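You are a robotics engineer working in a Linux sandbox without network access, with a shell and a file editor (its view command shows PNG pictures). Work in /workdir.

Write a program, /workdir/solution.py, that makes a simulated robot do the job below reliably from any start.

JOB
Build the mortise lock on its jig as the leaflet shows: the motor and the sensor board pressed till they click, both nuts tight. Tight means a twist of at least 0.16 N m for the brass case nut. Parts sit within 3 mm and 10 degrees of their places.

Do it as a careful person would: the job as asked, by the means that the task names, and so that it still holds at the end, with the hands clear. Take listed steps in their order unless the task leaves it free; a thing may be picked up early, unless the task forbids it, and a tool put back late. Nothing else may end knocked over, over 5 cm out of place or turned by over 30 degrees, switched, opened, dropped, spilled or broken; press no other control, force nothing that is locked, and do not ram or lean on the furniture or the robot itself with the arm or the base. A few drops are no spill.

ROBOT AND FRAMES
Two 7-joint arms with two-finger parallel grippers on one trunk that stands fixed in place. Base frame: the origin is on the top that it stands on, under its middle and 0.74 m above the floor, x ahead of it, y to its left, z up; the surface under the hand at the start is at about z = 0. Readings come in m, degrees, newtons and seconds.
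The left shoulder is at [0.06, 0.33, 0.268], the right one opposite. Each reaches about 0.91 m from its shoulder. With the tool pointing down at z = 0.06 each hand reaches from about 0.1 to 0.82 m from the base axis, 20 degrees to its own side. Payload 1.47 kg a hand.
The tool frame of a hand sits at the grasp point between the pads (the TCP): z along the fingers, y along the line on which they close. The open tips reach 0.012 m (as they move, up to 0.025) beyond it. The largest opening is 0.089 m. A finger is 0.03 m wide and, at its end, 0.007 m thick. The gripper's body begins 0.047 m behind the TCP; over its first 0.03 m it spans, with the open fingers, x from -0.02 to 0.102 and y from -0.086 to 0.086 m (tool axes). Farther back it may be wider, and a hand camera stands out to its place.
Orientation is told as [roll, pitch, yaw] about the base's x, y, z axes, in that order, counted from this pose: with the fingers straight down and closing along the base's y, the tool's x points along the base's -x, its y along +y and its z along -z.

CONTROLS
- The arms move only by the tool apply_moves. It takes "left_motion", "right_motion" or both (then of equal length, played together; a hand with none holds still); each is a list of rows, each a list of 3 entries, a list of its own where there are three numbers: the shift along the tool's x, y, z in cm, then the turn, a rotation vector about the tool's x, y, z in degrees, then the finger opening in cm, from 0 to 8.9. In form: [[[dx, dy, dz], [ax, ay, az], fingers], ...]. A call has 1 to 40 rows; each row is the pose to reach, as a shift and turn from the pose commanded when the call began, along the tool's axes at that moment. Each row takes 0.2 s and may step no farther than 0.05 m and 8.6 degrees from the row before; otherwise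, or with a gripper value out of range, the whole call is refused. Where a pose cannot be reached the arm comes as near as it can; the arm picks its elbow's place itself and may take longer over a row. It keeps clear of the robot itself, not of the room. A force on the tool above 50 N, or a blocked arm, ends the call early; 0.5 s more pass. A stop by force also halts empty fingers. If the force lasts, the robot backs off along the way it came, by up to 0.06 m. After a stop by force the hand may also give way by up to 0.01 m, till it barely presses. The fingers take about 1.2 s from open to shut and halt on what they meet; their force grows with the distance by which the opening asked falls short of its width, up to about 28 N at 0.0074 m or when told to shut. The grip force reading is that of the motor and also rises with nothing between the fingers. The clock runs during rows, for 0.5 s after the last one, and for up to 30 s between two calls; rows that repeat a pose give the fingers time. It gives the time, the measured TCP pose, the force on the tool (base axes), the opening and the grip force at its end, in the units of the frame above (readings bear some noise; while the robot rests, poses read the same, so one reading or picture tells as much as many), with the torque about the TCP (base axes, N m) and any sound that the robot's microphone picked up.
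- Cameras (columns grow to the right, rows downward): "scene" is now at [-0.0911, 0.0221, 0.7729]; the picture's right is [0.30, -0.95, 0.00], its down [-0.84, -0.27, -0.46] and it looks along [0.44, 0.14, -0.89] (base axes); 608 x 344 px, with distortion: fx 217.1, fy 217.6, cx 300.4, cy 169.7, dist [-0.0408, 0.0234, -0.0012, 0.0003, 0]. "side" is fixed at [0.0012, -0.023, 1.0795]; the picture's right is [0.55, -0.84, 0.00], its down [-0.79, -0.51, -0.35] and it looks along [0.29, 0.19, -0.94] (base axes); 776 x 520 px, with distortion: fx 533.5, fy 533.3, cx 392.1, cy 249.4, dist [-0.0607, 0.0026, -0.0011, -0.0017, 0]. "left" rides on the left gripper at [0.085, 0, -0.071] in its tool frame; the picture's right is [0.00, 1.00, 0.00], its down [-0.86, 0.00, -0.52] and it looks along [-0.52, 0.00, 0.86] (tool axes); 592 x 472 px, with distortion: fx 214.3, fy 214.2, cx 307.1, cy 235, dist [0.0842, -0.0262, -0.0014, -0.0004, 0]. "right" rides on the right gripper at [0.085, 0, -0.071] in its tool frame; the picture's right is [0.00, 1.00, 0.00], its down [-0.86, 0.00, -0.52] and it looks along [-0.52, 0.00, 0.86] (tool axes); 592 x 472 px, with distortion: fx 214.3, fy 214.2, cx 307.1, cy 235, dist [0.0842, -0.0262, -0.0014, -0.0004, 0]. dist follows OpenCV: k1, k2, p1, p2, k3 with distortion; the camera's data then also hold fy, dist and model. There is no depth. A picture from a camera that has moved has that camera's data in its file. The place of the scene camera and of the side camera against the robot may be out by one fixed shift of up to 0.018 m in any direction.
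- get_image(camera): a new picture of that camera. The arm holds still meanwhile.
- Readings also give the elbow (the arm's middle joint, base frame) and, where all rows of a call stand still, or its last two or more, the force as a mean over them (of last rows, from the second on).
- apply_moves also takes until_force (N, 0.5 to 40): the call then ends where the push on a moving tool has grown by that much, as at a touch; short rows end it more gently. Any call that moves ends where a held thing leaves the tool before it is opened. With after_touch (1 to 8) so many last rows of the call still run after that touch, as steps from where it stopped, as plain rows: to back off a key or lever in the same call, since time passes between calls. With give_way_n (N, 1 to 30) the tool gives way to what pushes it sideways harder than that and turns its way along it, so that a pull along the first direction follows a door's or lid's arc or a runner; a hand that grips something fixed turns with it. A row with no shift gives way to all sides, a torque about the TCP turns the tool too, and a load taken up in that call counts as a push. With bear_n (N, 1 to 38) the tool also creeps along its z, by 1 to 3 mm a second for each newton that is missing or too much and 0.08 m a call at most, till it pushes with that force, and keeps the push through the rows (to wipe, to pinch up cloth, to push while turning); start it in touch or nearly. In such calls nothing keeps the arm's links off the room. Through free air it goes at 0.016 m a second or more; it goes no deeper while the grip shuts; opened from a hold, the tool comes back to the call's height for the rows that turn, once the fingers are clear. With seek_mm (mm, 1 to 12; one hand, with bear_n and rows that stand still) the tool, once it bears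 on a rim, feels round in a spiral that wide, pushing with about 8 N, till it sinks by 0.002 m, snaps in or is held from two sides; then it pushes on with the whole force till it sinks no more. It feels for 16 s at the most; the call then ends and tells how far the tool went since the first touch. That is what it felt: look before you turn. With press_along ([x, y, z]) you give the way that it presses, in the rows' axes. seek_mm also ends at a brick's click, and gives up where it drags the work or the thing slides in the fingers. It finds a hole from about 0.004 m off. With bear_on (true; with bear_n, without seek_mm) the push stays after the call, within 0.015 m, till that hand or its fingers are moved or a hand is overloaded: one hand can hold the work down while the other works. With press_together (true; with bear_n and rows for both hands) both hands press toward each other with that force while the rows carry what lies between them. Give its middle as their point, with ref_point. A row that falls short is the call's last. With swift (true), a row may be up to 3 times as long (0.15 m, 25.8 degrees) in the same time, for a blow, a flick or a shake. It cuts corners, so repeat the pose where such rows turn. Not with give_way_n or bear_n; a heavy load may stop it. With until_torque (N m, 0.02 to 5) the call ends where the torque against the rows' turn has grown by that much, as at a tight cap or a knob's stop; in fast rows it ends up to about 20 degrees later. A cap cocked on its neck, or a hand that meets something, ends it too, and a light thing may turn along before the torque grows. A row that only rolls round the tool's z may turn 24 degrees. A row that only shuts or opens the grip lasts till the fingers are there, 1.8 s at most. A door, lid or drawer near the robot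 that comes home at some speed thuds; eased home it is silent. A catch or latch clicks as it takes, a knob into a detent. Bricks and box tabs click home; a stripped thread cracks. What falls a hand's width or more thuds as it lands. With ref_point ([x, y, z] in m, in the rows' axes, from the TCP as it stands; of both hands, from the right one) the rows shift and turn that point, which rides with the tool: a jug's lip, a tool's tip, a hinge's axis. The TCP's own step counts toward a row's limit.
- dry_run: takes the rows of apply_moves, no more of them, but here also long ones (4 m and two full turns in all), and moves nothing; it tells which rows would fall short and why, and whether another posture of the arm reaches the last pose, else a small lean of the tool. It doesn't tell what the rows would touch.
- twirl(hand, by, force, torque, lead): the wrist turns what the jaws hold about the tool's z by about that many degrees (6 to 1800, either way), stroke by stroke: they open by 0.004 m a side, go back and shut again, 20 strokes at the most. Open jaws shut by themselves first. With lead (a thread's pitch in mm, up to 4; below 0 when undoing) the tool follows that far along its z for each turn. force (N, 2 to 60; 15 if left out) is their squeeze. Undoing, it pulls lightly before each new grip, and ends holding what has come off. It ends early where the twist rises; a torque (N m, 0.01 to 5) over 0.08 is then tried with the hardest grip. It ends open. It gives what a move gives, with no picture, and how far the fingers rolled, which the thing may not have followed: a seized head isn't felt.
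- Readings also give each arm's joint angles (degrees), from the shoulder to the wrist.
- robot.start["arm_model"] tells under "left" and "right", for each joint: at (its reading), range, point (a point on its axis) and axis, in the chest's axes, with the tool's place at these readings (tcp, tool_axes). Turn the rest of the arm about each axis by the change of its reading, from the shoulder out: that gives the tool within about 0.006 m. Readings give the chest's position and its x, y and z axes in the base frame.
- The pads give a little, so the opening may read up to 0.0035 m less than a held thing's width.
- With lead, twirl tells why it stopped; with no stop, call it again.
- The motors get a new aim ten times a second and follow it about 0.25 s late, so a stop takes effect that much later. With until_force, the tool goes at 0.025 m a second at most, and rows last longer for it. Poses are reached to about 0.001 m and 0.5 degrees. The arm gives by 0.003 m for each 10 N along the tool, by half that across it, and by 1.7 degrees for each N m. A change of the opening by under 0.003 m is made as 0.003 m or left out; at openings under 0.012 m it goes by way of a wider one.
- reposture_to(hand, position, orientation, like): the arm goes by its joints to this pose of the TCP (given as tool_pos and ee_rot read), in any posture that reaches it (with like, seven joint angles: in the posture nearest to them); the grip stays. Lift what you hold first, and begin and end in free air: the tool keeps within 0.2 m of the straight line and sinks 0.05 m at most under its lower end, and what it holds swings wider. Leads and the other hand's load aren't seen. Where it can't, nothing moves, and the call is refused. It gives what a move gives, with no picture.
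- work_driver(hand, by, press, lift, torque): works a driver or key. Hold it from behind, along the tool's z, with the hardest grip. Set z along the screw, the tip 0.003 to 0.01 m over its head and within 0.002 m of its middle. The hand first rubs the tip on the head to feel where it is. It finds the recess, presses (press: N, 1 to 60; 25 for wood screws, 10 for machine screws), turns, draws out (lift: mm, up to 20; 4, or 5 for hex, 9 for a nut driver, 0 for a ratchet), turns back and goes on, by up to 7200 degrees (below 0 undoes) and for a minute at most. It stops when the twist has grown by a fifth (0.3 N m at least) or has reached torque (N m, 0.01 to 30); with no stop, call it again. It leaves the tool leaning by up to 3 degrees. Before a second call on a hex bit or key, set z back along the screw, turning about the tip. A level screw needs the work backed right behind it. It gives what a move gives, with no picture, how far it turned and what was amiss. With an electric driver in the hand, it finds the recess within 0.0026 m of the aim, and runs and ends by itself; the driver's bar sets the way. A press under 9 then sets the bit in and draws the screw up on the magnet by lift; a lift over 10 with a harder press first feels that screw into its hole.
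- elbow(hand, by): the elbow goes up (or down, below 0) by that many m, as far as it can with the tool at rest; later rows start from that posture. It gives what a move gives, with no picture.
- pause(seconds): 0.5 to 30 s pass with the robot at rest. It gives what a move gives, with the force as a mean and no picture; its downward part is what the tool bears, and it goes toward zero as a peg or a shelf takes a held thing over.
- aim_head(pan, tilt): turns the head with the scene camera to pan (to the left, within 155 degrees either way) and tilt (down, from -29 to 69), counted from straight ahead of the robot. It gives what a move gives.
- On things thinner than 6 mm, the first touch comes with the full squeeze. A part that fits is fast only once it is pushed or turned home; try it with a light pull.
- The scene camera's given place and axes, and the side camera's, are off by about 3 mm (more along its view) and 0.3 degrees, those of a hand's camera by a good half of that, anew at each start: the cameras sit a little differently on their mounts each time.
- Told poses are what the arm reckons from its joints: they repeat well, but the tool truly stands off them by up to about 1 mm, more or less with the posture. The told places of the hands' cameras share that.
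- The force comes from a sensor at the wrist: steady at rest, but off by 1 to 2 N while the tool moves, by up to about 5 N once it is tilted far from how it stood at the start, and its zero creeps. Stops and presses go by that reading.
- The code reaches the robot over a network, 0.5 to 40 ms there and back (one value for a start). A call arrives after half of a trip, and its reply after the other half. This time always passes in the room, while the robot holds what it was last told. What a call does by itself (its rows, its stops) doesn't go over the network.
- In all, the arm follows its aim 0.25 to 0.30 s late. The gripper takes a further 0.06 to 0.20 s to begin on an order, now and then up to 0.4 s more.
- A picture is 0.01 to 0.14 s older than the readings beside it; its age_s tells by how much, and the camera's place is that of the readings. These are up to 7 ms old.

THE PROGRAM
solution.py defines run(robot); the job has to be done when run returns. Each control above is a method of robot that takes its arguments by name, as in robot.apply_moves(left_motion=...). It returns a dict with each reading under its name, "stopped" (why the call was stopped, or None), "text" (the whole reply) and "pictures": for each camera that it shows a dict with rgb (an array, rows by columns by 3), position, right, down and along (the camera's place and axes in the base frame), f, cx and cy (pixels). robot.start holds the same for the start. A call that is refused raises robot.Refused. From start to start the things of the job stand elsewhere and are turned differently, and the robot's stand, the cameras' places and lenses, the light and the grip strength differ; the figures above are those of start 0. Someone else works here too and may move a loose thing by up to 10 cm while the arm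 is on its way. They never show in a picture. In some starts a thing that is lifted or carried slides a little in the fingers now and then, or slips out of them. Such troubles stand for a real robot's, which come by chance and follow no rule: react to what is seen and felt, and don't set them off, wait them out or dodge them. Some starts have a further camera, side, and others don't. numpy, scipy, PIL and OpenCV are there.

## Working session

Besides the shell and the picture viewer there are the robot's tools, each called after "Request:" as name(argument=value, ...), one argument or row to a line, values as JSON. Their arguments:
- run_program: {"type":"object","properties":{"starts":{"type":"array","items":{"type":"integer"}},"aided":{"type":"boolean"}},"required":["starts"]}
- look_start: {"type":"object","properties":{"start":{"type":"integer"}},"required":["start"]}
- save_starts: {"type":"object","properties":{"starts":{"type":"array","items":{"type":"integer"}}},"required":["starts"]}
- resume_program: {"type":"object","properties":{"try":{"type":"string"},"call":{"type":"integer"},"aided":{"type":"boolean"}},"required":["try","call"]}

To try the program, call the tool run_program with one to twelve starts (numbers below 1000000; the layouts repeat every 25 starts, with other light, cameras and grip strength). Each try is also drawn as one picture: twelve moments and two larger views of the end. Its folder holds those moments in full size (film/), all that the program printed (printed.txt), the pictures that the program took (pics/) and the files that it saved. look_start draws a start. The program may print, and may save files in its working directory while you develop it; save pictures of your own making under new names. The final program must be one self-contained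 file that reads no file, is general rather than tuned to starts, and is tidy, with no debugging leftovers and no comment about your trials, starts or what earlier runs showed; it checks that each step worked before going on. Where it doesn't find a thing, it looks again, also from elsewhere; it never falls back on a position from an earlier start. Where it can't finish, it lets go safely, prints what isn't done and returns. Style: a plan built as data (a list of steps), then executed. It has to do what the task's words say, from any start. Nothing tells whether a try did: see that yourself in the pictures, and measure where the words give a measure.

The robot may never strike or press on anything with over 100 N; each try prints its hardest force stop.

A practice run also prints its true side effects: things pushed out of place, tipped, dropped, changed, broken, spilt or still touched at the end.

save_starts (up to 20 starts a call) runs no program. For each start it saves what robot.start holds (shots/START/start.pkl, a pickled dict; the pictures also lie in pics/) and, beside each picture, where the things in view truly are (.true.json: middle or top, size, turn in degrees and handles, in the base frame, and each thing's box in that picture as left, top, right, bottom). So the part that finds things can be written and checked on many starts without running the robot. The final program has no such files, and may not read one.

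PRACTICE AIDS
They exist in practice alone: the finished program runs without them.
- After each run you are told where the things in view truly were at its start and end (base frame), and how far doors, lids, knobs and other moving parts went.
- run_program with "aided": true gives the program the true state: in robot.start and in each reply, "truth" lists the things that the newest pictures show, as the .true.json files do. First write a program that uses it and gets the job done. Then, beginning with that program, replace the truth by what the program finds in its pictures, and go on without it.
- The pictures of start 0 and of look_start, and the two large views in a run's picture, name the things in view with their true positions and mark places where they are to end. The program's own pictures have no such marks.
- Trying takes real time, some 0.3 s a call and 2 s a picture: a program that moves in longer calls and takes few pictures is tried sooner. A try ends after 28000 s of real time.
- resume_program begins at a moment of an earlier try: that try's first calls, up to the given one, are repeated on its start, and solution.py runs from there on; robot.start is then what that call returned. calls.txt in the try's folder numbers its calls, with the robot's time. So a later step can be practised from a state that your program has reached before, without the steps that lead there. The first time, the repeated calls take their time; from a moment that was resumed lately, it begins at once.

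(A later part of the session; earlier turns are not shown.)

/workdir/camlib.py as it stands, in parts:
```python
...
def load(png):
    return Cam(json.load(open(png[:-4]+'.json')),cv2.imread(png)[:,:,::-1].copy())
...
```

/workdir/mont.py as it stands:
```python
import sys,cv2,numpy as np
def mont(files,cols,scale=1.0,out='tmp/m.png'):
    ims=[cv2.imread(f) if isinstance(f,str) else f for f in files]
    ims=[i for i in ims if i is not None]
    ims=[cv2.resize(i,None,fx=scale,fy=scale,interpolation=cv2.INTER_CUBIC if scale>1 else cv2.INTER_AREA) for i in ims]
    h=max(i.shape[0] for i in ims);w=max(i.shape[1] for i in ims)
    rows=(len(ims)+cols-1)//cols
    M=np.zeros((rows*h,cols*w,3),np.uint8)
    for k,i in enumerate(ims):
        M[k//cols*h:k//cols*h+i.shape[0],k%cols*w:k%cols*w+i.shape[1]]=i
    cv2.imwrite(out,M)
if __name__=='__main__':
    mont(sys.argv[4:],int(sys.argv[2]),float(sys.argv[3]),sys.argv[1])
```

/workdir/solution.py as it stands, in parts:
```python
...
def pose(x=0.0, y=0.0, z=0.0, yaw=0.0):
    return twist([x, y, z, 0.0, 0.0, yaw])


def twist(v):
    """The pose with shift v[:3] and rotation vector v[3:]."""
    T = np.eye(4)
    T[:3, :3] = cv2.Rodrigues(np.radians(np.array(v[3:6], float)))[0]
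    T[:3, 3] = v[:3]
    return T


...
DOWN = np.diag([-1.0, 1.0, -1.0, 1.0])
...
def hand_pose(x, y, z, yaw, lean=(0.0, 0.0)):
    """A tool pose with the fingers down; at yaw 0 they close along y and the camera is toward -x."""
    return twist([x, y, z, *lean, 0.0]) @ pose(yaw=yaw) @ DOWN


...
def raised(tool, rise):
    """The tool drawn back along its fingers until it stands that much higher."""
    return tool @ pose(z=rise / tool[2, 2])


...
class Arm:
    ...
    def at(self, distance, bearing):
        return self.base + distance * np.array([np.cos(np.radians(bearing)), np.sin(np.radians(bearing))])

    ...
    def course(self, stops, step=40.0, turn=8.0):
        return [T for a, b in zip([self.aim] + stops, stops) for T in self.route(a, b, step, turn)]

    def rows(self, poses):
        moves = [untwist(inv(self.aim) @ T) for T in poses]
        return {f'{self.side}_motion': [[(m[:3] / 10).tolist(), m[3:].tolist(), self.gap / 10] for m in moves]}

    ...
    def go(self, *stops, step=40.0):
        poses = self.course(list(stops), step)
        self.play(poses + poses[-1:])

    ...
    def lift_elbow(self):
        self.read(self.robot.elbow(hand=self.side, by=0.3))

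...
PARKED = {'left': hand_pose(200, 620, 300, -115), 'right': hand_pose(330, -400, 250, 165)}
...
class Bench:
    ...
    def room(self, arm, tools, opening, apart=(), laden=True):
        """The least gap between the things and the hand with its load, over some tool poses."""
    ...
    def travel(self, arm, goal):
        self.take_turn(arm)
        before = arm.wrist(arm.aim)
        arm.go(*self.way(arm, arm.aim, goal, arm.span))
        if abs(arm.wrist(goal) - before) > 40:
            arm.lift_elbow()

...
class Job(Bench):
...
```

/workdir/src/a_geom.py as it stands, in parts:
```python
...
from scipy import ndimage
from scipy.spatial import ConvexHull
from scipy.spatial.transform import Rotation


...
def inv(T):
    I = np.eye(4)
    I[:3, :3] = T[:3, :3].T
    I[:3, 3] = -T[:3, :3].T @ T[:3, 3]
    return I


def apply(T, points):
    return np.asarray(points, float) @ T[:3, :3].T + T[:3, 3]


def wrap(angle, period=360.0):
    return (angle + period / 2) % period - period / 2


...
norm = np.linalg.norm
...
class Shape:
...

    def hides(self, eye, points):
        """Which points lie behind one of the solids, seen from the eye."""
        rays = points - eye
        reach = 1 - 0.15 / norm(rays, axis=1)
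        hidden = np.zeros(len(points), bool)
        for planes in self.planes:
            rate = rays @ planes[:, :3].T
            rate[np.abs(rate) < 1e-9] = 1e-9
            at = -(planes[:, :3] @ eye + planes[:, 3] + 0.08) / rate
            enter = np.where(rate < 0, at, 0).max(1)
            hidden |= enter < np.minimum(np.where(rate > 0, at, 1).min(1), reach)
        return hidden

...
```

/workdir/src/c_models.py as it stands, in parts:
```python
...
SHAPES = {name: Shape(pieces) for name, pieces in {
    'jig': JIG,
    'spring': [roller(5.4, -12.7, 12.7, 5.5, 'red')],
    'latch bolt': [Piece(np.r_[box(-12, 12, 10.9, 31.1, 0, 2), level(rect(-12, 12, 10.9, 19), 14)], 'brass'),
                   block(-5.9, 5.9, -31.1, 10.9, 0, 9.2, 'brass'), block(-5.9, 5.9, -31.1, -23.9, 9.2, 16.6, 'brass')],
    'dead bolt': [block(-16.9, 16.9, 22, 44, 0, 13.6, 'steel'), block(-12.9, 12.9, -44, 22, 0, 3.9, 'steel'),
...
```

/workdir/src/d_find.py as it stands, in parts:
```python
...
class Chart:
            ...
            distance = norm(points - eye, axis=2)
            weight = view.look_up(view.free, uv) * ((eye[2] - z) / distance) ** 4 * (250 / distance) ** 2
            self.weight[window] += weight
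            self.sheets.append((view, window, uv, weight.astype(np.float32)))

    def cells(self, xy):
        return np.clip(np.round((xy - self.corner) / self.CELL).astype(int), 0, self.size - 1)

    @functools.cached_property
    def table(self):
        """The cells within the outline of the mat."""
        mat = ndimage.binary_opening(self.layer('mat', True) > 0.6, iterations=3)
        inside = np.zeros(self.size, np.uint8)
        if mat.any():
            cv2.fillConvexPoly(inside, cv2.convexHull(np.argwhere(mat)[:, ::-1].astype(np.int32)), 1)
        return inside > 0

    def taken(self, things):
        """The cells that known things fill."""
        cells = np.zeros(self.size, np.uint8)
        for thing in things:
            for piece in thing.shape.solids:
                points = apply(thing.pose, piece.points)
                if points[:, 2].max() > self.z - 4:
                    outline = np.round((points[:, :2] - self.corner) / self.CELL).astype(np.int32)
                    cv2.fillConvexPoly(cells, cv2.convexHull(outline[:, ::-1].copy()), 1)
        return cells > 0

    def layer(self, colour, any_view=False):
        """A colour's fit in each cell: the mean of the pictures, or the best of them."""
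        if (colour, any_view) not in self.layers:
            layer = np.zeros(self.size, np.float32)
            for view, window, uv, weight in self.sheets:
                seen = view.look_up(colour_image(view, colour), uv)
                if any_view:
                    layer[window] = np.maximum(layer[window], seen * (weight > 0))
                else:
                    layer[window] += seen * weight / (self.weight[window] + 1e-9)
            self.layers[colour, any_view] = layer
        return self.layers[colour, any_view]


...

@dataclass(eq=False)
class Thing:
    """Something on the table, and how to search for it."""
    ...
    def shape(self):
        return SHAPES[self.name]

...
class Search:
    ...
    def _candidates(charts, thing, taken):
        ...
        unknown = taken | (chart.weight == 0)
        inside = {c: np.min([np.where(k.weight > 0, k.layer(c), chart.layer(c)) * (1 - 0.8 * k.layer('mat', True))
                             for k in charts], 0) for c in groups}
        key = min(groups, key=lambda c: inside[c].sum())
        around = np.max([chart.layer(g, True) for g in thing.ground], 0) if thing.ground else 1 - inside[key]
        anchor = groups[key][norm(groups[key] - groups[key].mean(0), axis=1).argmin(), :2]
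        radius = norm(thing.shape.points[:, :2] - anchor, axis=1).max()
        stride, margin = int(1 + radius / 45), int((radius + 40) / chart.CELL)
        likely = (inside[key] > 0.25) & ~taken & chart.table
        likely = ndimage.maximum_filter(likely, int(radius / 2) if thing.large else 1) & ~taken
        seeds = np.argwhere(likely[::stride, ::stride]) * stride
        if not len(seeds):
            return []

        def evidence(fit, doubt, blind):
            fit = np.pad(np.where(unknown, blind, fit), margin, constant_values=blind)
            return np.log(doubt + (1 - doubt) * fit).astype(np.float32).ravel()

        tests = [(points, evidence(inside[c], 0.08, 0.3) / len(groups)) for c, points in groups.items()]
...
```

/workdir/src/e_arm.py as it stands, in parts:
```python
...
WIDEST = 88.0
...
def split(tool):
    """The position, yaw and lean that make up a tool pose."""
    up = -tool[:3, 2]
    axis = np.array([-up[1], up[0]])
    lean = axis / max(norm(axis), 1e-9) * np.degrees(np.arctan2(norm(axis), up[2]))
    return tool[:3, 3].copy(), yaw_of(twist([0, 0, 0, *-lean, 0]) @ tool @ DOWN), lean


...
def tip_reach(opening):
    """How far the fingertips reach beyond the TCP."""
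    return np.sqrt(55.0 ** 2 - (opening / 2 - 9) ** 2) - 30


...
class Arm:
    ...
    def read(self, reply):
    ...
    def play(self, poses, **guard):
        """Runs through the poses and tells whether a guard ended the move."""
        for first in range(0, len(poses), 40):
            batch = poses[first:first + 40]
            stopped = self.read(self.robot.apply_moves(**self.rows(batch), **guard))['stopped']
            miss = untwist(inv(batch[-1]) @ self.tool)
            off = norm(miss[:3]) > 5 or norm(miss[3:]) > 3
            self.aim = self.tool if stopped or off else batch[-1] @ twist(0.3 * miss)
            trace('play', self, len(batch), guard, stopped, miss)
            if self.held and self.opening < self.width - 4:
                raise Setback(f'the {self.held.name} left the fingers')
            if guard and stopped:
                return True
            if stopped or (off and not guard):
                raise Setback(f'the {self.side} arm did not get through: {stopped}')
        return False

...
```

View /workdir/tmp/m.png

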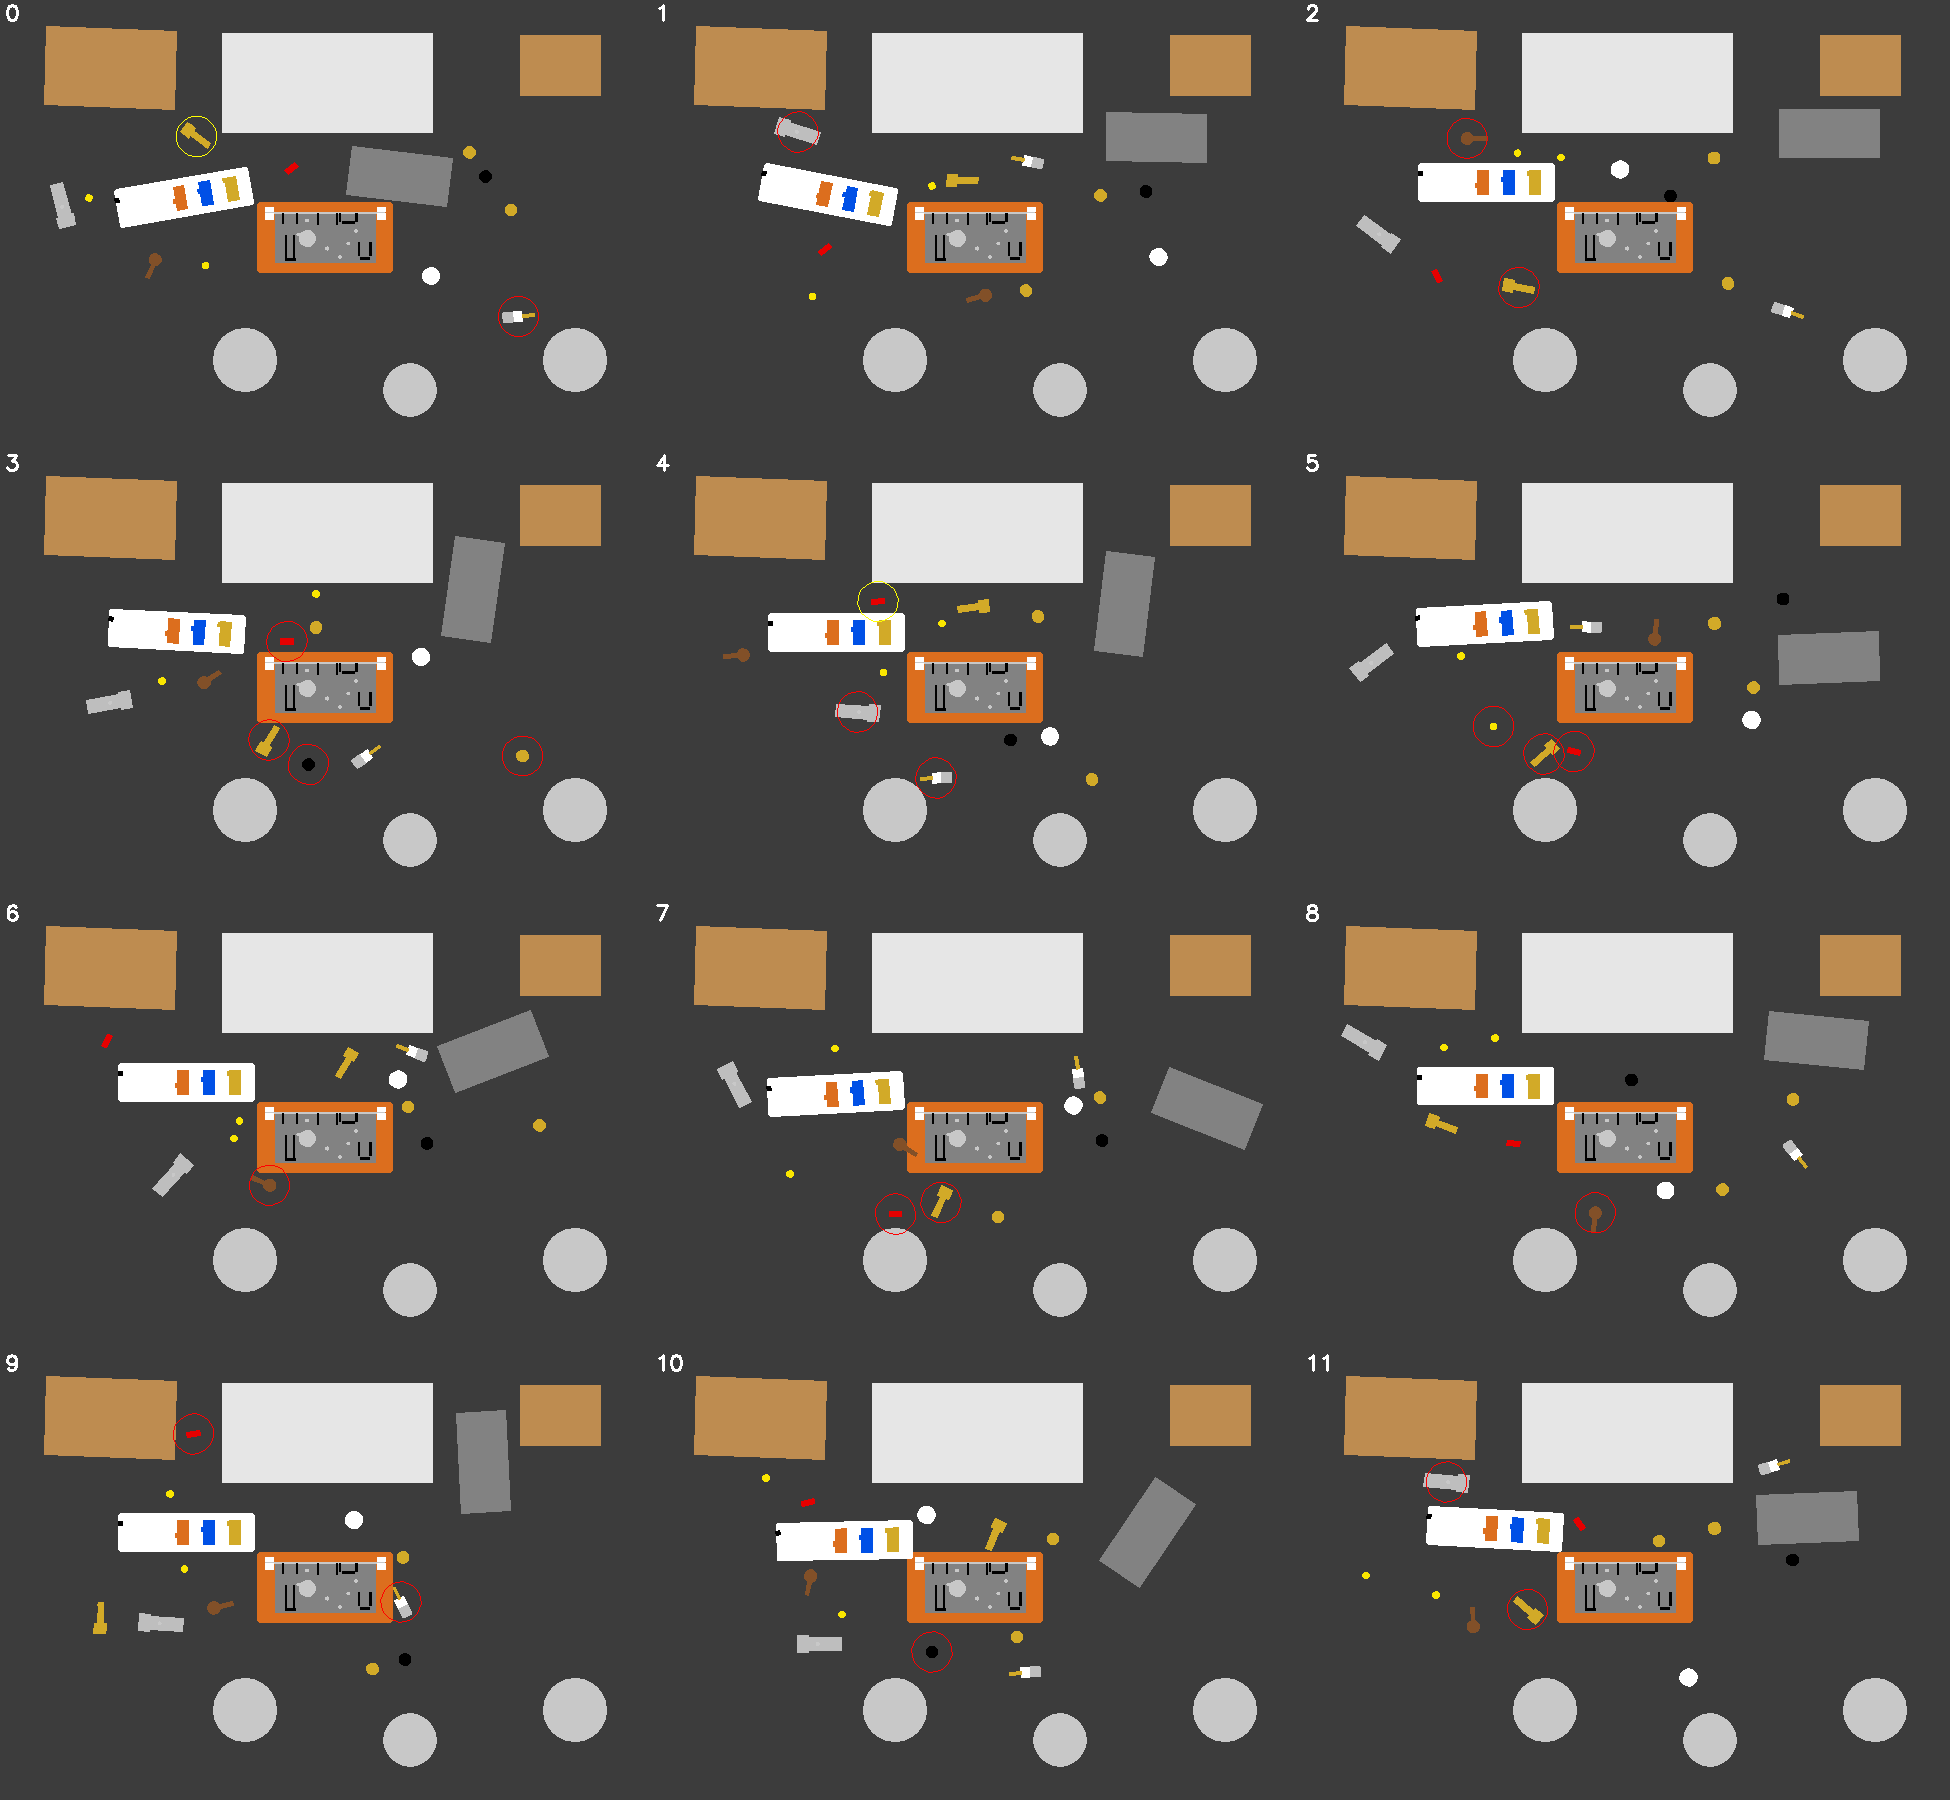

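```bash
cd /workdir && cat > exp/reach.py <<'EOF'

def trace(*a): pass
import pickle
def run(robot):
    job=Job(robot);rng=np.random.default_rng(1);L=[]
    R,Lf=job.arms
    for arm in job.arms[::-1]: arm.go(pose(z=20)@arm.aim)
    Lf.go(PARKED['left'])
    def sample(arm,col,n,rs,bs,leans,outward):
        for i in range(n):
            r=rng.uniform(*rs);b=rng.uniform(*bs);xy=col.at(r,b);lean=rng.choice(leans)
            d=b+outward+rng.uniform(-80,80)     # direction toward which the wrist leans
            flip=rng.choice([0,180])
            T=pose(*xy,0,d)@twist([0,0,0,0,lean,0])@pose(z=24,yaw=flip)@DOWN
            T=pose(z=2+15*np.sin(np.radians(lean)))@T
            if job.room(arm,[T],30)<2: continue
            stops=[raised(T,70),T,pose(z=30)@T]
            txt=robot.dry_run(**arm.rows(arm.course(stops,150,40)))['text']
            L.append(dict(side=arm.side,col=col.side,r=r,b=b,lean=lean,d=d,flip=flip,T=T,txt=txt,n=len(arm.course(stops,150,40))))
        pickle.dump(L,open('log.pkl','wb'))
    job.travel(R,hand_pose(*R.at(400,50),150,50+180));R.lift_elbow()
    sample(R,Lf,150,(85,230),(-75,10),[0,15,15,30,30,45],0)
    job.travel(Lf,hand_pose(*Lf.at(330,-20),150,-20+180));Lf.lift_elbow()
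    sample(Lf,Lf,350,(85,230),(-75,50),[0,15,15,30,30,45],0)
    sample(Lf,Lf,120,(430,580),(0,40),[15,30,45,60,70],180)
EOF
cat src/*.py exp/reach.py > solution.py
```

```text
(no output)
```

Request:
run_program(
  starts=[1],
  aided=true,
)

```text
start 1: the program ran to its end; ended at 21 s after 470 calls; force stops 0; side effects: none; picture: runs/009_start1/film.png
truly, at the start (base frame, m): brass latch bolt middle [0.419, 0.195, 0.009], turned -1.0 degrees; red bolt spring middle [0.281, 0.47, 0.006], turned -143.0 degrees; bronze follower middle [0.186, 0.162, 0.01], turned -75.0 degrees; steel dead bolt middle [0.516, 0.524, 0.009], turned -18.0 degrees; brass tumbler plate middle [0.373, 0.371, 0.018], turned -101.0 degrees; blue tumbler plate middle [0.382, 0.422, 0.018], turned -101.0 degrees; copper tumbler plate middle [0.392, 0.473, 0.018], turned -101.0 degrees; large white gear middle [0.266, -0.197, 0.008], turned 164.0 degrees; small black gear middle [0.397, -0.172, 0.008], turned 51.0 degrees; yellow spacer sleeve middle [0.187, 0.495, 0.01], turned 151.0 degrees; yellow spacer sleeve middle [0.408, 0.256, 0.01], turned -7.0 degrees; mortise case cover middle [0.505, -0.193, 0.014], turned 89.0 degrees; square handle bar middle [0.433, 0.592, 0.04], turned -101.0 degrees; brass case nut middle [0.199, 0.068, 0.009], turned -56.0 degrees; brass case nut middle [0.389, -0.081, 0.009], turned -87.0 degrees; worm drive motor middle [0.458, 0.065, 0.008], turned -12.0 degrees
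truly, at the end (base frame, m): brass latch bolt middle [0.419, 0.195, 0.009], turned -1.0 degrees; red bolt spring middle [0.281, 0.47, 0.006], turned -143.0 degrees; bronze follower middle [0.186, 0.162, 0.01], turned -75.0 degrees; steel dead bolt middle [0.516, 0.524, 0.009], turned -18.0 degrees; brass tumbler plate middle [0.373, 0.371, 0.018], turned -101.0 degrees; blue tumbler plate middle [0.382, 0.422, 0.018], turned -101.0 degrees; copper tumbler plate middle [0.392, 0.473, 0.018], turned -101.0 degrees; large white gear middle [0.266, -0.197, 0.008], turned 164.0 degrees; small black gear middle [0.397, -0.172, 0.008], turned 51.0 degrees; yellow spacer sleeve middle [0.187, 0.495, 0.01], turned 151.0 degrees; yellow spacer sleeve middle [0.408, 0.256, 0.01], turned -7.0 degrees; mortise case cover middle [0.505, -0.193, 0.014], turned 89.0 degrees; square handle bar middle [0.433, 0.592, 0.04], turned -101.0 degrees; brass case nut middle [0.199, 0.068, 0.009], turned -56.0 degrees; brass case nut middle [0.389, -0.081, 0.009], turned -87.0 degrees; worm drive motor middle [0.458, 0.065, 0.008], turned -12.0 degrees
```

```bash
cd /workdir && cat > reach1.py <<'EOF'
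from dev import *
import re,collections
L=pickle.load(open('runs/009_start1/log.pkl','rb'))
C=collections.Counter(re.sub(r'[-\d.]+','N',l['txt'])[:330] for l in L)
for t,n in C.most_common(8): print(n,t)
base={'left':np.array([60,330.]),'right':np.array([60,-330.])}
ims=[]
for grp in (lambda l:l['side']=='right',lambda l:l['side']=='left' and l['r']<300 and l['flip']==0,lambda l:l['side']=='left' and l['r']<300 and l['flip']==180):
  for back in (150,250,380):
    im=np.full((400,560,3),255,np.uint8)
    for l in filter(grp,L):
        T=l['T'];W=T[:3,3]-back*T[:3,2];rw=norm(W[:2]-base[l['col']]);ok='short' not in l['txt']
        cv2.circle(im,(int((l['r']-70)*3),int(400-(rw-60)*0.9)),2+int(l['lean']/15),(0,160,0) if ok else (0,0,255),1 if ok else -1)
    for rw in (100,150,200,250,300):cv2.line(im,(0,int(400-(rw-60)*0.9)),(560,int(400-(rw-60)*0.9)),(200,200,200));cv2.putText(im,str(rw),(520,int(400-(rw-60)*0.9)),0,0.4,(0,0,0))
    for r in (100,150,200):cv2.putText(im,str(r),((r-70)*3,395),0,0.4,(0,0,0))
    cv2.putText(im,f'back {back}',(5,15),0,0.5,(0,0,0));ims.append(im)
mont(ims,3,1,'tmp/m.png')
for l in L:
    if l['r']>300 and 'short' in l['txt']: print(round(l['r']),round(l['b']),l['lean'],round(wrap(l['d']-l['b']-180)),l['flip'],l['n'],l['txt'][:150].replace('\n',' '))
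print(collections.Counter((l['lean'],l['flip']) for l in L if l['r']>300))
EOF
python reach1.py
```

```text
349 every row is in reach
15 left hand would fall short: row N, N (row N: the arm would meet the robot's body; short by N m and N degrees; no clear posture reaches the last pose from here)
10 right hand would fall short: row N, N, N (row N: the arm would meet the other arm; short by N m and N degrees; no clear posture reaches the last pose from here; it does with the tool turned by [N, N, N] degrees about the base axes)
9 left hand would fall short: row N, N (row N: the arm would meet the robot's body; short by N m and N degrees; no clear posture reaches the last pose from here; it does with the tool turned by [N, N, N] degrees about the base axes)
9 left hand would fall short: row N (row N: the arm would meet the robot's body; short by N m and N degrees; another posture of the arm reaches the last pose)
8 left hand would fall short: row N, N (row N: joint N, N at its end (N is at the shoulder); short by N m and N degrees; another posture of the arm reaches the last pose)
7 left hand would fall short: row N (row N: joint N, N at its end (N is at the shoulder); short by N m and N degrees; another posture of the arm reaches the last pose)
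6 right hand would fall short: row N, N, N (row N: the arm is stretched; short by N m and N degrees; no clear posture reaches the last pose from here; it does with the tool turned by [N, N, N] degrees about the base axes)
523 10 70 4 0 5 left hand would fall short: row 2, 3 (row 2: joint 4 at its end (1 is at the shoulder); short by 0.023 m and 11.0 degrees; another posture of the arm 
472 2 70 -13 0 5 left hand would fall short: row 2, 3 (row 2: the arm would meet the robot's body; short by 0.063 m and 25.0 degrees; another posture of the arm reache
Counter({(np.int64(45), np.int64(0)): 17, (np.int64(30), np.int64(0)): 16, (np.int64(15), np.int64(0)): 13, (np.int64(15), np.int64(180)): 12, (np.int64(60), np.int64(0)): 12, (np.int64(70), np.int64(0)): 9, (np.int64(30), np.int64(180)): 6})
```

View /workdir/tmp/m.png

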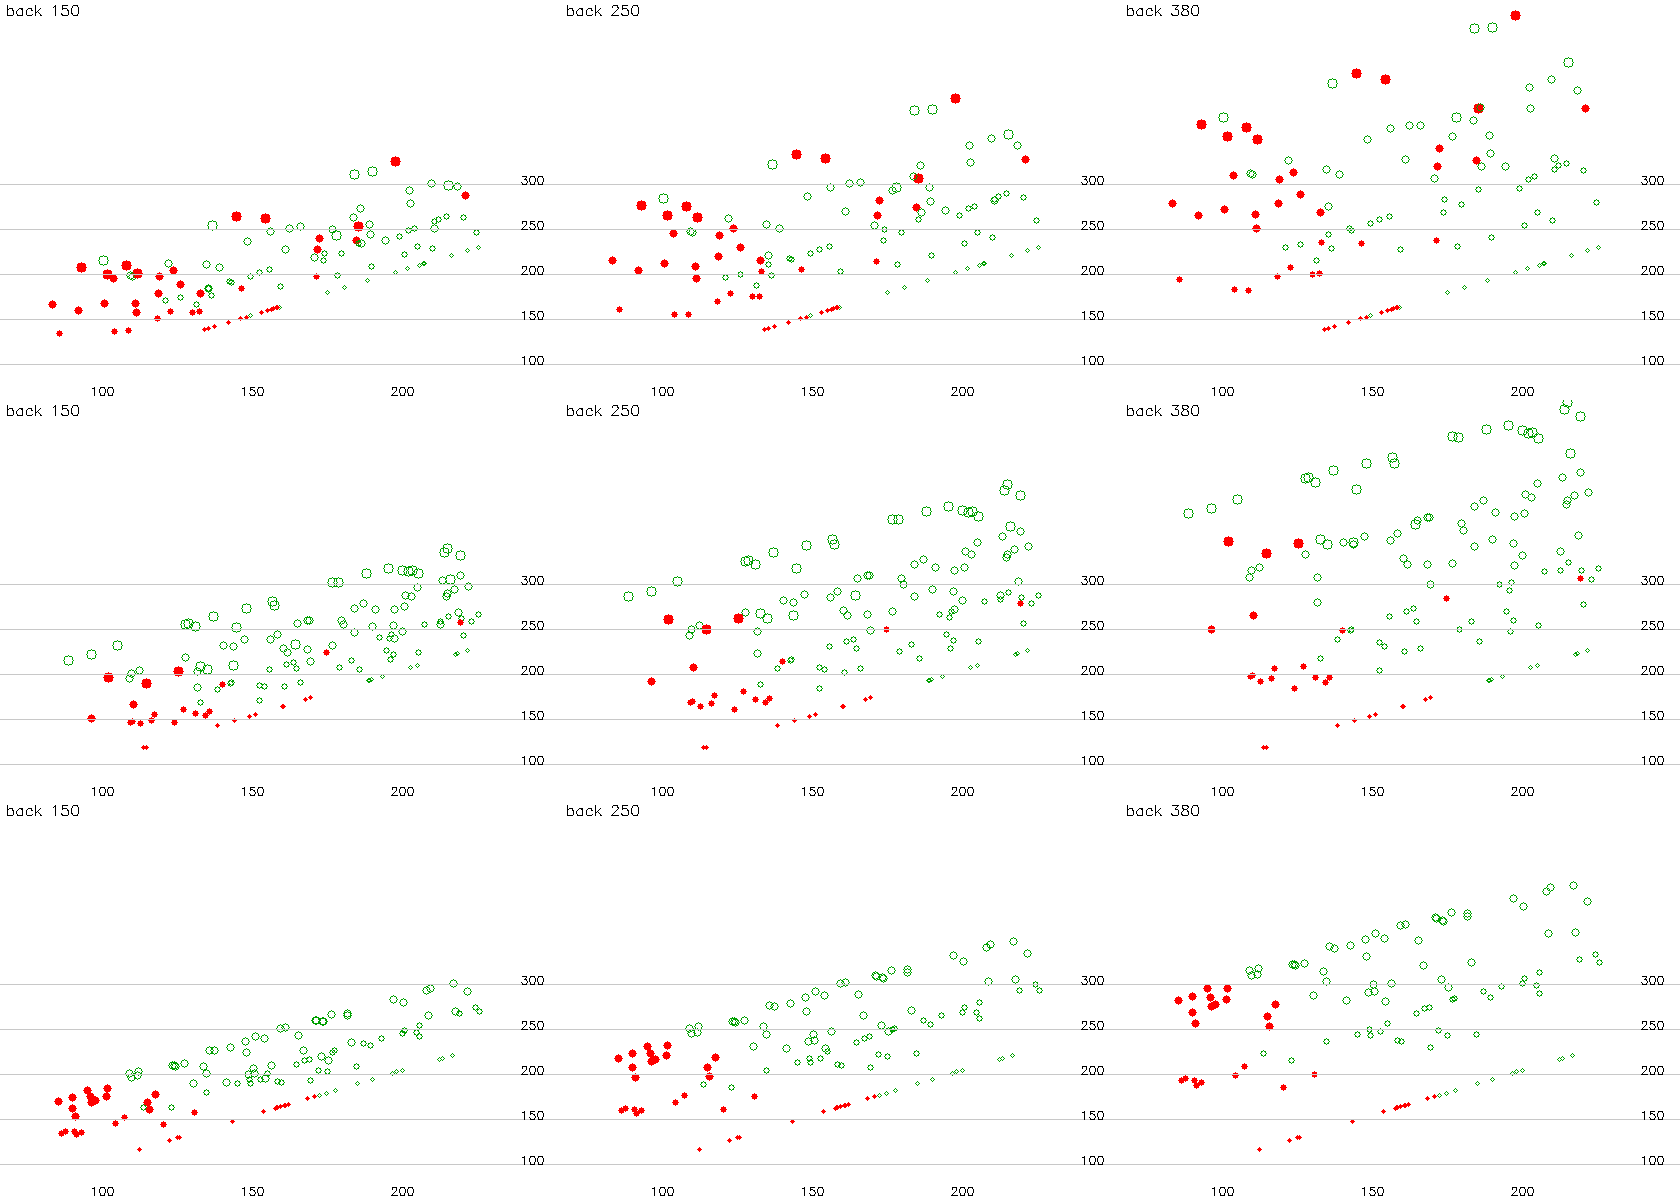

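```bash
cd /workdir && cat > reach2.py <<'EOF'
from dev import *
import re,collections
L=pickle.load(open('runs/009_start1/log.pkl','rb'))
base={'left':np.array([60,330.]),'right':np.array([60,-330.])}
def why(l):
    m=re.search(r'\(row \d+: ([^;]*)',l['txt']);return re.sub(r'\(.*','',m.group(1)) if m else 'ok'
for side in ('left','right'):
    S=[l for l in L if l['side']==side and l['r']<300]
    print(side,collections.Counter(why(l) for l in S))
    S=[l for l in S if why(l)=='ok' or 'meet' in why(l)]
    ok=np.array([why(l)=='ok' for l in S])
    def d(p): return np.array([min(norm(apply(l['T'],[p[0],s*p[1],-p[2]])[:2]-base[l['col']]) for s in (1,-1)) for l in S])
    cands=[(x,y,b) for x in (0,-20,85) for y in (0,30,60) for b in (-20,0,30,60,90,120,160,250,380)]
    D={p:d(p) for p in cands};left=~ok
    for it in range(4):
        best=max(cands,key=lambda p:(left&(D[p]<D[p][ok].min())).sum());thr=D[best][ok].min();hit=left&(D[best]<thr)
        print('  ',best,round(thr),hit.sum(),'of',left.sum());left&=~hit
    for p in [(0,0,b) for b in (-20,0,30,60,90,120,160,250,380)]+[(0,30,60),(0,60,60),(85,0,70)][:2]: print(p,round(D[p][ok].min()),((~ok)&(D[p]<D[p][ok].min())).sum(),end='; ')
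    print()
for l in L:
    if l['side']=='left' and l['r']<300 and 'joint' in why(l): print(round(l['r']),round(l['b']),l['lean'],round(wrap(l['d']-l['b'])),l['flip'],why(l),end=' | ')
EOF
python reach2.py
```

```text
left Counter({'ok': 195, "the arm would meet the robot's body": 41, 'joint 2, 4 at its end ': 18, 'joint 4, 7 at its end ': 4, 'joint 4 at its end ': 2})
   (0, 30, 30) 121 33 of 41
   (0, 0, 250) 177 5 of 8
   (85, 0, 90) 98 1 of 3
   (0, 0, -20) 96 0 of 2
(0, 0, -20) 96 3; (0, 0, 0) 110 10; (0, 0, 30) 131 23; (0, 0, 60) 139 23; (0, 0, 90) 147 20; (0, 0, 120) 155 19; (0, 0, 160) 165 19; (0, 0, 250) 177 20; (0, 0, 380) 177 8; (0, 30, 60) 128 30; (0, 60, 60) 107 22; 
right Counter({'ok': 71, 'the arm would meet the other arm': 19, 'the arm is stretched': 18, "the arm would meet the robot's body": 8})
   (0, 30, 90) 136 20 of 27
   (0, 30, 0) 105 3 of 7
   (85, 0, 90) 98 2 of 4
   (0, 0, -20) 107 0 of 2
(0, 0, -20) 107 5; (0, 0, 0) 118 8; (0, 0, 30) 137 11; (0, 0, 60) 147 17; (0, 0, 90) 154 17; (0, 0, 120) 154 15; (0, 0, 160) 154 10; (0, 0, 250) 154 6; (0, 0, 380) 154 6; (0, 30, 60) 129 17; (0, 60, 60) 109 15; 
162 -19 0 50 180 joint 2, 4 at its end  | 143 -49 0 35 0 joint 2, 4 at its end  | 158 -65 0 72 180 joint 2, 4 at its end  | 114 6 15 -49 0 joint 4, 7 at its end  | 120 -48 15 -60 0 joint 4, 7 at its end  | 153 11 0 68 0 joint 2, 4 at its end  | 131 33 15 -56 0 joint 4, 7 at its end  | 166 -35 0 -18 180 joint 2, 4 at its end  | 92 -46 15 -12 180 joint 2, 4 at its end  | 164 -23 0 -70 180 joint 2, 4 at its end  | 155 -19 0 -69 0 joint 2, 4 at its end  | 162 47 0 -56 180 joint 2, 4 at its end  | 148 -53 0 43 0 joint 2, 4 at its end  | 97 5 15 38 180 joint 4 at its end  | 129 -71 0 40 180 joint 2, 4 at its end  | 165 -26 0 -44 180 joint 2, 4 at its end  |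 130 18 0 45 180 joint 2, 4 at its end  | 163 -17 0 -42 180 joint 2, 4 at its end  | 116 -34 0 -20 180 joint 2, 4 at its end  | 165 -43 0 -60 180 joint 2, 4 at its end  | 95 21 15 -41 180 joint 4 at its end  | 113 -58 15 -50 0 joint 4, 7 at its end  | 164 -72 0 -67 0 joint 2, 4 at its end  | 127 -2 0 -24 180 joint 2, 4 at its end  | 
```

```bash
cd /workdir && python - <<'EOF'
import re
def sub(f,a,b,n=1):
    s=open(f).read();assert s.count(a)>=1,(f,a);open(f,'w').write(s.replace(a,b,n))
# detector: seeds only on the table
sub('src/d_find.py',"""        likely = (inside[key] > 0.25) & ~taken & chart.table
        likely = ndimage.maximum_filter(likely, int(radius / 2) if thing.large else 1) & ~taken
""","""        free = chart.table & ~taken
        likely = ndimage.maximum_filter((inside[key] > 0.25) & free, int(radius / 2) if thing.large else 1) & free
""")
sub('src/e_arm.py',"""            self.aim = self.tool if stopped or off else batch[-1] @ twist(0.3 * miss)
""","""            if guard and stopped:
                self.aim = min(self.course(batch, 0.25), key=lambda T: norm((T - self.tool)[:3, 3]))
            else:
                self.aim = self.tool if stopped or off else batch[-1] @ twist(0.3 * miss)
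""")
sub('src/f_plan.py','''@dataclass
class Step:''','''@functools.cache
def pinches(shape):
    """Tool poses of any turn and lean in which the pads meet a shape on opposite spots, with cost and width."""
    ends = zip(shape.points[shape.i], shape.points[shape.j])
    wire = np.concatenate([np.linspace(a, b, int(norm(b - a)) + 2) for a, b in ends])
    middle = np.average([p.points.mean(0) for p in shape.solids], 0, [ConvexHull(p.points).volume for p in shape.solids])
    found = []
    for turn, lean in itertools.product(range(0, 360, 15), (0, 15, -15, 30, -30, 45, 60)):
        options = []
        for tips, shift in itertools.product((1.5, 5.5, 11), range(-36, 37, 4)):
            # The frame of the fingertips, with their lowest corner at the given height.
            frame = pose(*middle[:2], tips, turn) @ twist([shift, 0, 0, 0, lean, 0]) @ pose(-15.2 * np.sign(lean))
            points = apply(inv(frame), wire)
            depth = np.minimum(points[:, 2], 15.2 - np.abs(points[:, 0]))
            if depth.max() < 2:
                continue
            sides = points[depth > -1, 1].min(), points[depth > -1, 1].max()
            spots = [(depth >= 2) & (np.abs(points[:, 1] - side) < 0.5) for side in sides]
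            width = sides[1] - sides[0]
            if not (spots[0].any() and spots[1].any() and 4 < width < WIDEST - 12):
                continue
            if cdist(*(points[spot][:, ::2] for spot in spots)).min() < 1.5 + 0.1 * width:
                bite = min(depth[spot].max() for spot in spots)
                lever = norm((wire[spots[0]].mean(0) + wire[spots[1]].mean(0))[:2] / 2 - middle[:2])
                cost = abs(lean) / 25 + 0.3 * max(6 - bite, 0) + lever / 15 + abs(width - 20) / 50
                options.append((cost, frame @ pose(0, np.mean(sides), tip_reach(width)) @ DOWN, width))
        found += sorted(options, key=lambda option: option[0])[:12:2]
    return found


@dataclass
class Step:''')
sub('src/a_geom.py',"from scipy.spatial import ConvexHull\n","from scipy.spatial import ConvexHull\nfrom scipy.spatial.distance import cdist\n")
EOF
python - <<'EOF'
import os;os.chdir('/workdir')
from dev import *
import time,collections
for n in ('spring','latch bolt','dead bolt','follower','sensor board','motor','black gear','sleeve','nut','cover','brass tumbler'):
    t=time.time();P=pinches(SHAPES[n]);print(n,len(P),round(time.time()-t,1),sorted(collections.Counter((int(round(split(T)[1]))%180,round(w)) for c,T,w in P).items())[:30])
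EOF
```

```text
spring 264 0.4 [((0, 25), 68), ((15, 27), 40), ((30, 27), 26), ((90, 11), 64), ((150, 27), 26), ((165, 27), 40)]
latch bolt 212 0.5 [((0, 50), 20), ((60, 14), 27), ((75, 13), 27), ((90, 12), 14), ((90, 24), 70), ((105, 13), 27), ((120, 14), 27)]
dead bolt 582 0.6 [((0, 22), 40), ((0, 44), 44), ((15, 47), 40), ((30, 47), 37), ((45, 6), 5), ((60, 6), 28), ((60, 40), 53), ((75, 6), 44), ((90, 6), 23), ((90, 34), 61), ((105, 6), 44), ((120, 6), 28), ((120, 40), 53), ((135, 6), 5), ((150, 47), 37), ((165, 47), 40)]
follower 802 0.6 [((0, 25), 84), ((15, 25), 84), ((30, 25), 81), ((45, 25), 45), ((60, 25), 23), ((75, 51), 84), ((90, 51), 84), ((105, 51), 84), ((120, 25), 23), ((135, 25), 45), ((150, 25), 81), ((165, 25), 84)]
sensor board 272 0.4 [((0, 10), 84), ((75, 26), 55), ((75, 27), 2), ((90, 25), 74), ((105, 26), 55), ((105, 27), 2)]
motor 360 0.6 [((0, 39), 28), ((0, 63), 56), ((15, 64), 55), ((30, 42), 41), ((90, 20), 84), ((150, 42), 41), ((165, 64), 55)]
black gear 816 0.5 [((0, 14), 4), ((0, 24), 64), ((15, 14), 4), ((15, 24), 64), ((30, 14), 4), ((30, 24), 64), ((45, 14), 4), ((45, 24), 64), ((60, 14), 4), ((60, 24), 64), ((75, 14), 4), ((75, 24), 64), ((90, 14), 4), ((90, 24), 64), ((105, 14), 4), ((105, 24), 64), ((120, 14), 4), ((120, 24), 64), ((135, 14), 4), ((135, 24), 64), ((150, 14), 4), ((150, 24), 64), ((165, 14), 4), ((165, 24), 64)]
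sleeve 1008 0.6 [((0, 13), 84), ((15, 13), 84), ((30, 13), 84), ((45, 13), 84), ((60, 13), 84), ((75, 13), 84), ((90, 13), 84), ((105, 13), 84), ((120, 13), 84), ((135, 13), 84), ((150, 13), 84), ((165, 13), 84)]
nut 1008 0.6 [((0, 24), 84), ((15, 24), 84), ((30, 24), 84), ((45, 24), 84), ((60, 24), 84), ((75, 24), 84), ((90, 24), 84), ((105, 24), 84), ((120, 24), 84), ((135, 24), 84), ((150, 24), 84), ((165, 24), 84)]
cover 0 0.7 []
brass tumbler 54 0.3 [((0, 48), 12), ((15, 52), 6), ((30, 53), 6), ((90, 22), 4), ((90, 26), 8), ((105, 27), 4), ((105, 28), 2), ((150, 52), 6), ((165, 52), 6)]
```

```bash
cd /workdir && python - <<'EOF'
def sub(f,a,b,n=1):
    s=open(f).read();assert s.count(a)>=1,(f,a);open(f,'w').write(s.replace(a,b,n))
s=open('src/f_plan.py').read()
a=s.index('@functools.cache\ndef pinches');b=s.index('@dataclass\nclass Step:')
s=s[:a]+'''@functools.cache
def pinches(shape):
    """Grips of any turn and lean whose pads meet a shape on opposite spots: cost, tool pose and width."""
    found = []
    for turn, lean in itertools.product(range(0, 360, 15), (0, 15, -15, 30, -30, 45, 60)):
        options = []
        for tips, shift in itertools.product((1.5, 0.35 * shape.high[2], 0.72 * shape.high[2]), range(-36, 37, 4)):
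            # The frame of the fingertips, with their lowest corner at the given height.
            frame = pose(*shape.centre[:2], tips, turn) @ twist([shift, 0, 0, 0, lean, 0]) @ pose(-15.2 * np.sign(lean))
            points = apply(inv(frame), shape.surface)
            depth = np.minimum(points[:, 2], 15.2 - np.abs(points[:, 0]))
            if depth.max() < 2:
                continue
            sides = points[depth > -1, 1].min(), points[depth > -1, 1].max()
            spots = [(depth >= 2) & (np.abs(points[:, 1] - side) < 0.5) for side in sides]
            width = sides[1] - sides[0]
            if not (spots[0].any() and spots[1].any() and 4 < width < WIDEST - 12 and tips >= 1.5):
                continue
            if cdist(*(points[spot][:, ::2] for spot in spots)).min() < 1.5 + 0.1 * width:
                bite = min(depth[spot].max() for spot in spots)
                lever = norm(np.mean([shape.surface[spot].mean(0) for spot in spots], 0)[:2] - shape.centre[:2])
                cost = abs(lean) / 25 + 0.3 * max(6 - bite, 0) + lever / 15 + width / 40
                options.append((cost, frame @ pose(0, np.mean(sides), tip_reach(width)) @ DOWN, width))
        found += sorted(options, key=lambda option: option[0])[:12:2]
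    return found


'''+s[b:]
open('src/f_plan.py','w').write(s)
sub('src/a_geom.py','''    def hides(self''','''    @functools.cached_property
    def centre(self):
        volumes = [ConvexHull(p.points).volume for p in self.solids]
        return np.average([p.points.mean(0) for p in self.solids], 0, volumes)

    @functools.cached_property
    def surface(self):
        """Points all over the solids' faces."""
        step, points = 1 + (self.high - self.low).max() / 100, []
        for piece in self.solids:
            for a, b, c in piece.points[ConvexHull(piece.points).simplices]:
                count = int(max(norm(b - a), norm(c - b), norm(a - c)) / step) + 1
                i, j = np.tril_indices(count + 1)
                points.append(a + (np.outer(i, b - a) + np.outer(j, c - b)) / count)
        points = np.concatenate(points)
        return points[np.unique(np.round(points / [step, step, step]), axis=0, return_index=True)[1]]

    def hides(self'''.replace('[step, step, step]','step'))
EOF
python - <<'EOF'
import os;os.chdir('/workdir')
from dev import *
import time,collections
for n in ('spring','latch bolt','dead bolt','follower','sensor board','motor','black gear','sleeve','nut','cover','brass tumbler'):
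    t=time.time();P=pinches(SHAPES[n]);print(n,len(SHAPES[n].surface),len(P),round(time.time()-t,1),sorted(collections.Counter((int(round(split(T)[1]))%180,round(w,1)) for c,T,w in P).items())[:16])
EOF
```

```text
spring 798 298 0.5 [((0, np.float64(25.4)), 76), ((15, np.float64(27.1)), 5), ((15, np.float64(27.3)), 40), ((30, np.float64(27.4)), 17), ((90, np.float64(10.5)), 32), ((90, np.float64(10.6)), 20), ((90, np.float64(10.7)), 19), ((90, np.float64(10.9)), 13), ((150, np.float64(27.2)), 26), ((165, np.float64(27.2)), 19), ((165, np.float64(27.3)), 31)]
latch bolt 1617 188 0.6 [((60, np.float64(13.8)), 22), ((60, np.float64(14.1)), 5), ((75, np.float64(25.7)), 16), ((75, np.float64(26.1)), 3), ((90, np.float64(11.8)), 27), ((90, np.float64(24.0)), 57), ((105, np.float64(25.0)), 12), ((105, np.float64(25.4)), 6), ((105, np.float64(25.8)), 3), ((105, np.float64(26.3)), 5), ((105, np.float64(26.7)), 5), ((120, np.float64(13.8)), 22), ((120, np.float64(14.1)), 5)]
dead bolt 2037 490 0.7 [((0, np.float64(22.0)), 33), ((0, np.float64(44.1)), 51), ((15, np.float64(46.9)), 31), ((30, np.float64(47.0)), 30), ((60, np.float64(5.8)), 21), ((60, np.float64(5.9)), 4), ((60, np.float64(40.3)), 46), ((60, np.float64(40.5)), 3), ((75, np.float64(5.7)), 35), ((90, np.float64(5.9)), 37), ((90, np.float64(33.8)), 47), ((105, np.float64(5.7)), 30), ((120, np.float64(5.6)), 7), ((120, np.float64(5.8)), 7), ((120, np.float64(5.9)), 4), ((120, np.float64(40.3)), 45)]
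follower 1520 760 0.7 [((0, np.float64(24.4)), 84), ((15, np.float64(24.4)), 73), ((15, np.float64(24.5)), 11), ((30, np.float64(24.3)), 2), ((30, np.float64(24.4)), 2), ((30, np.float64(24.5)), 68), ((45, np.float64(24.5)), 42), ((60, np.float64(24.5)), 21), ((75, np.float64(51.0)), 82), ((90, np.float64(51.2)), 84), ((105, np.float64(51.0)), 80), ((120, np.float64(24.4)), 13), ((120, np.float64(24.5)), 2), ((135, np.float64(24.5)), 42), ((150, np.float64(24.4)), 61), ((150, np.float64(24.5)), 9)]
sensor board 1334 269 0.6 [((0, np.float64(9.6)), 84), ((15, np.float64(10.7)), 2), ((75, np.float64(26.3)), 61), ((75, np.float64(26.5)), 2), ((90, np.float64(25.2)), 69), ((105, np.float64(25.8)), 25), ((105, np.float64(25.9)), 16), ((105, np.float64(26.3)), 10)]
motor 1574 356 0.7 [((0, np.float64(38.8)), 37), ((0, np.float64(63.0)), 47), ((15, np.float64(42.0)), 2), ((15, np.float64(63.5)), 55), ((30, np.float64(42.5)), 35), ((75, np.float64(21.4)), 2), ((90, np.float64(20.0)), 84), ((105, np.float64(21.4)), 2), ((105, np.float64(22.1)), 2), ((150, np.float64(42.5)), 33), ((165, np.float64(42.0)), 7), ((165, np.float64(63.5)), 50)]
black gear 1467 894 1.1 [((0, np.float64(13.9)), 22), ((0, np.float64(23.9)), 52), ((15, np.float64(13.8)), 18), ((15, np.float64(23.8)), 46), ((15, np.float64(23.9)), 10), ((30, np.float64(13.9)), 13), ((30, np.float64(23.9)), 61), ((45, np.float64(13.8)), 18), ((45, np.float64(23.9)), 56), ((60, np.float64(13.9)), 14), ((60, np.float64(23.9)), 62), ((75, np.float64(13.9)), 20), ((75, np.float64(23.9)), 52), ((90, np.float64(13.8)), 12), ((90, np.float64(23.8)), 64), ((105, np.float64(13.9)), 14)]
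sleeve 858 1008 0.6 [((0, np.float64(12.9)), 84), ((15, np.float64(12.8)), 15), ((15, np.float64(12.9)), 57), ((15, np.float64(13.0)), 12), ((30, np.float64(13.0)), 84), ((45, np.float64(12.9)), 84), ((60, np.float64(13.0)), 84), ((75, np.float64(13.0)), 84), ((90, np.float64(12.8)), 84), ((105, np.float64(13.0)), 84), ((120, np.float64(12.9)), 70), ((120, np.float64(13.0)), 14), ((135, np.float64(12.9)), 84), ((150, np.float64(12.9)), 74), ((150, np.float64(13.0)), 10), ((165, np.float64(13.0)), 84)]
nut 1770 1008 0.8 [((0, np.float64(23.7)), 84), ((15, np.float64(23.6)), 60), ((15, np.float64(23.7)), 24), ((30, np.float64(23.7)), 84), ((45, np.float64(23.7)), 84), ((60, np.float64(23.7)), 84), ((75, np.float64(23.7)), 84), ((90, np.float64(23.6)), 84), ((105, np.float64(23.7)), 84), ((120, np.float64(23.7)), 84), ((135, np.float64(23.7)), 84), ((150, np.float64(23.7)), 84), ((165, np.float64(23.7)), 84)]
cover 5627 223 1.1 [((0, np.float64(39.5)), 52), ((15, np.float64(42.2)), 22), ((30, np.float64(43.0)), 29), ((90, np.float64(25.5)), 76), ((150, np.float64(43.2)), 22), ((165, np.float64(42.4)), 22)]
brass tumbler 1238 48 0.4 [((0, np.float64(47.6)), 12), ((15, np.float64(51.6)), 2), ((30, np.float64(53.4)), 6), ((90, np.float64(21.6)), 8), ((90, np.float64(25.9)), 4), ((105, np.float64(26.8)), 4), ((150, np.float64(52.0)), 6), ((165, np.float64(51.6)), 6)]
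```

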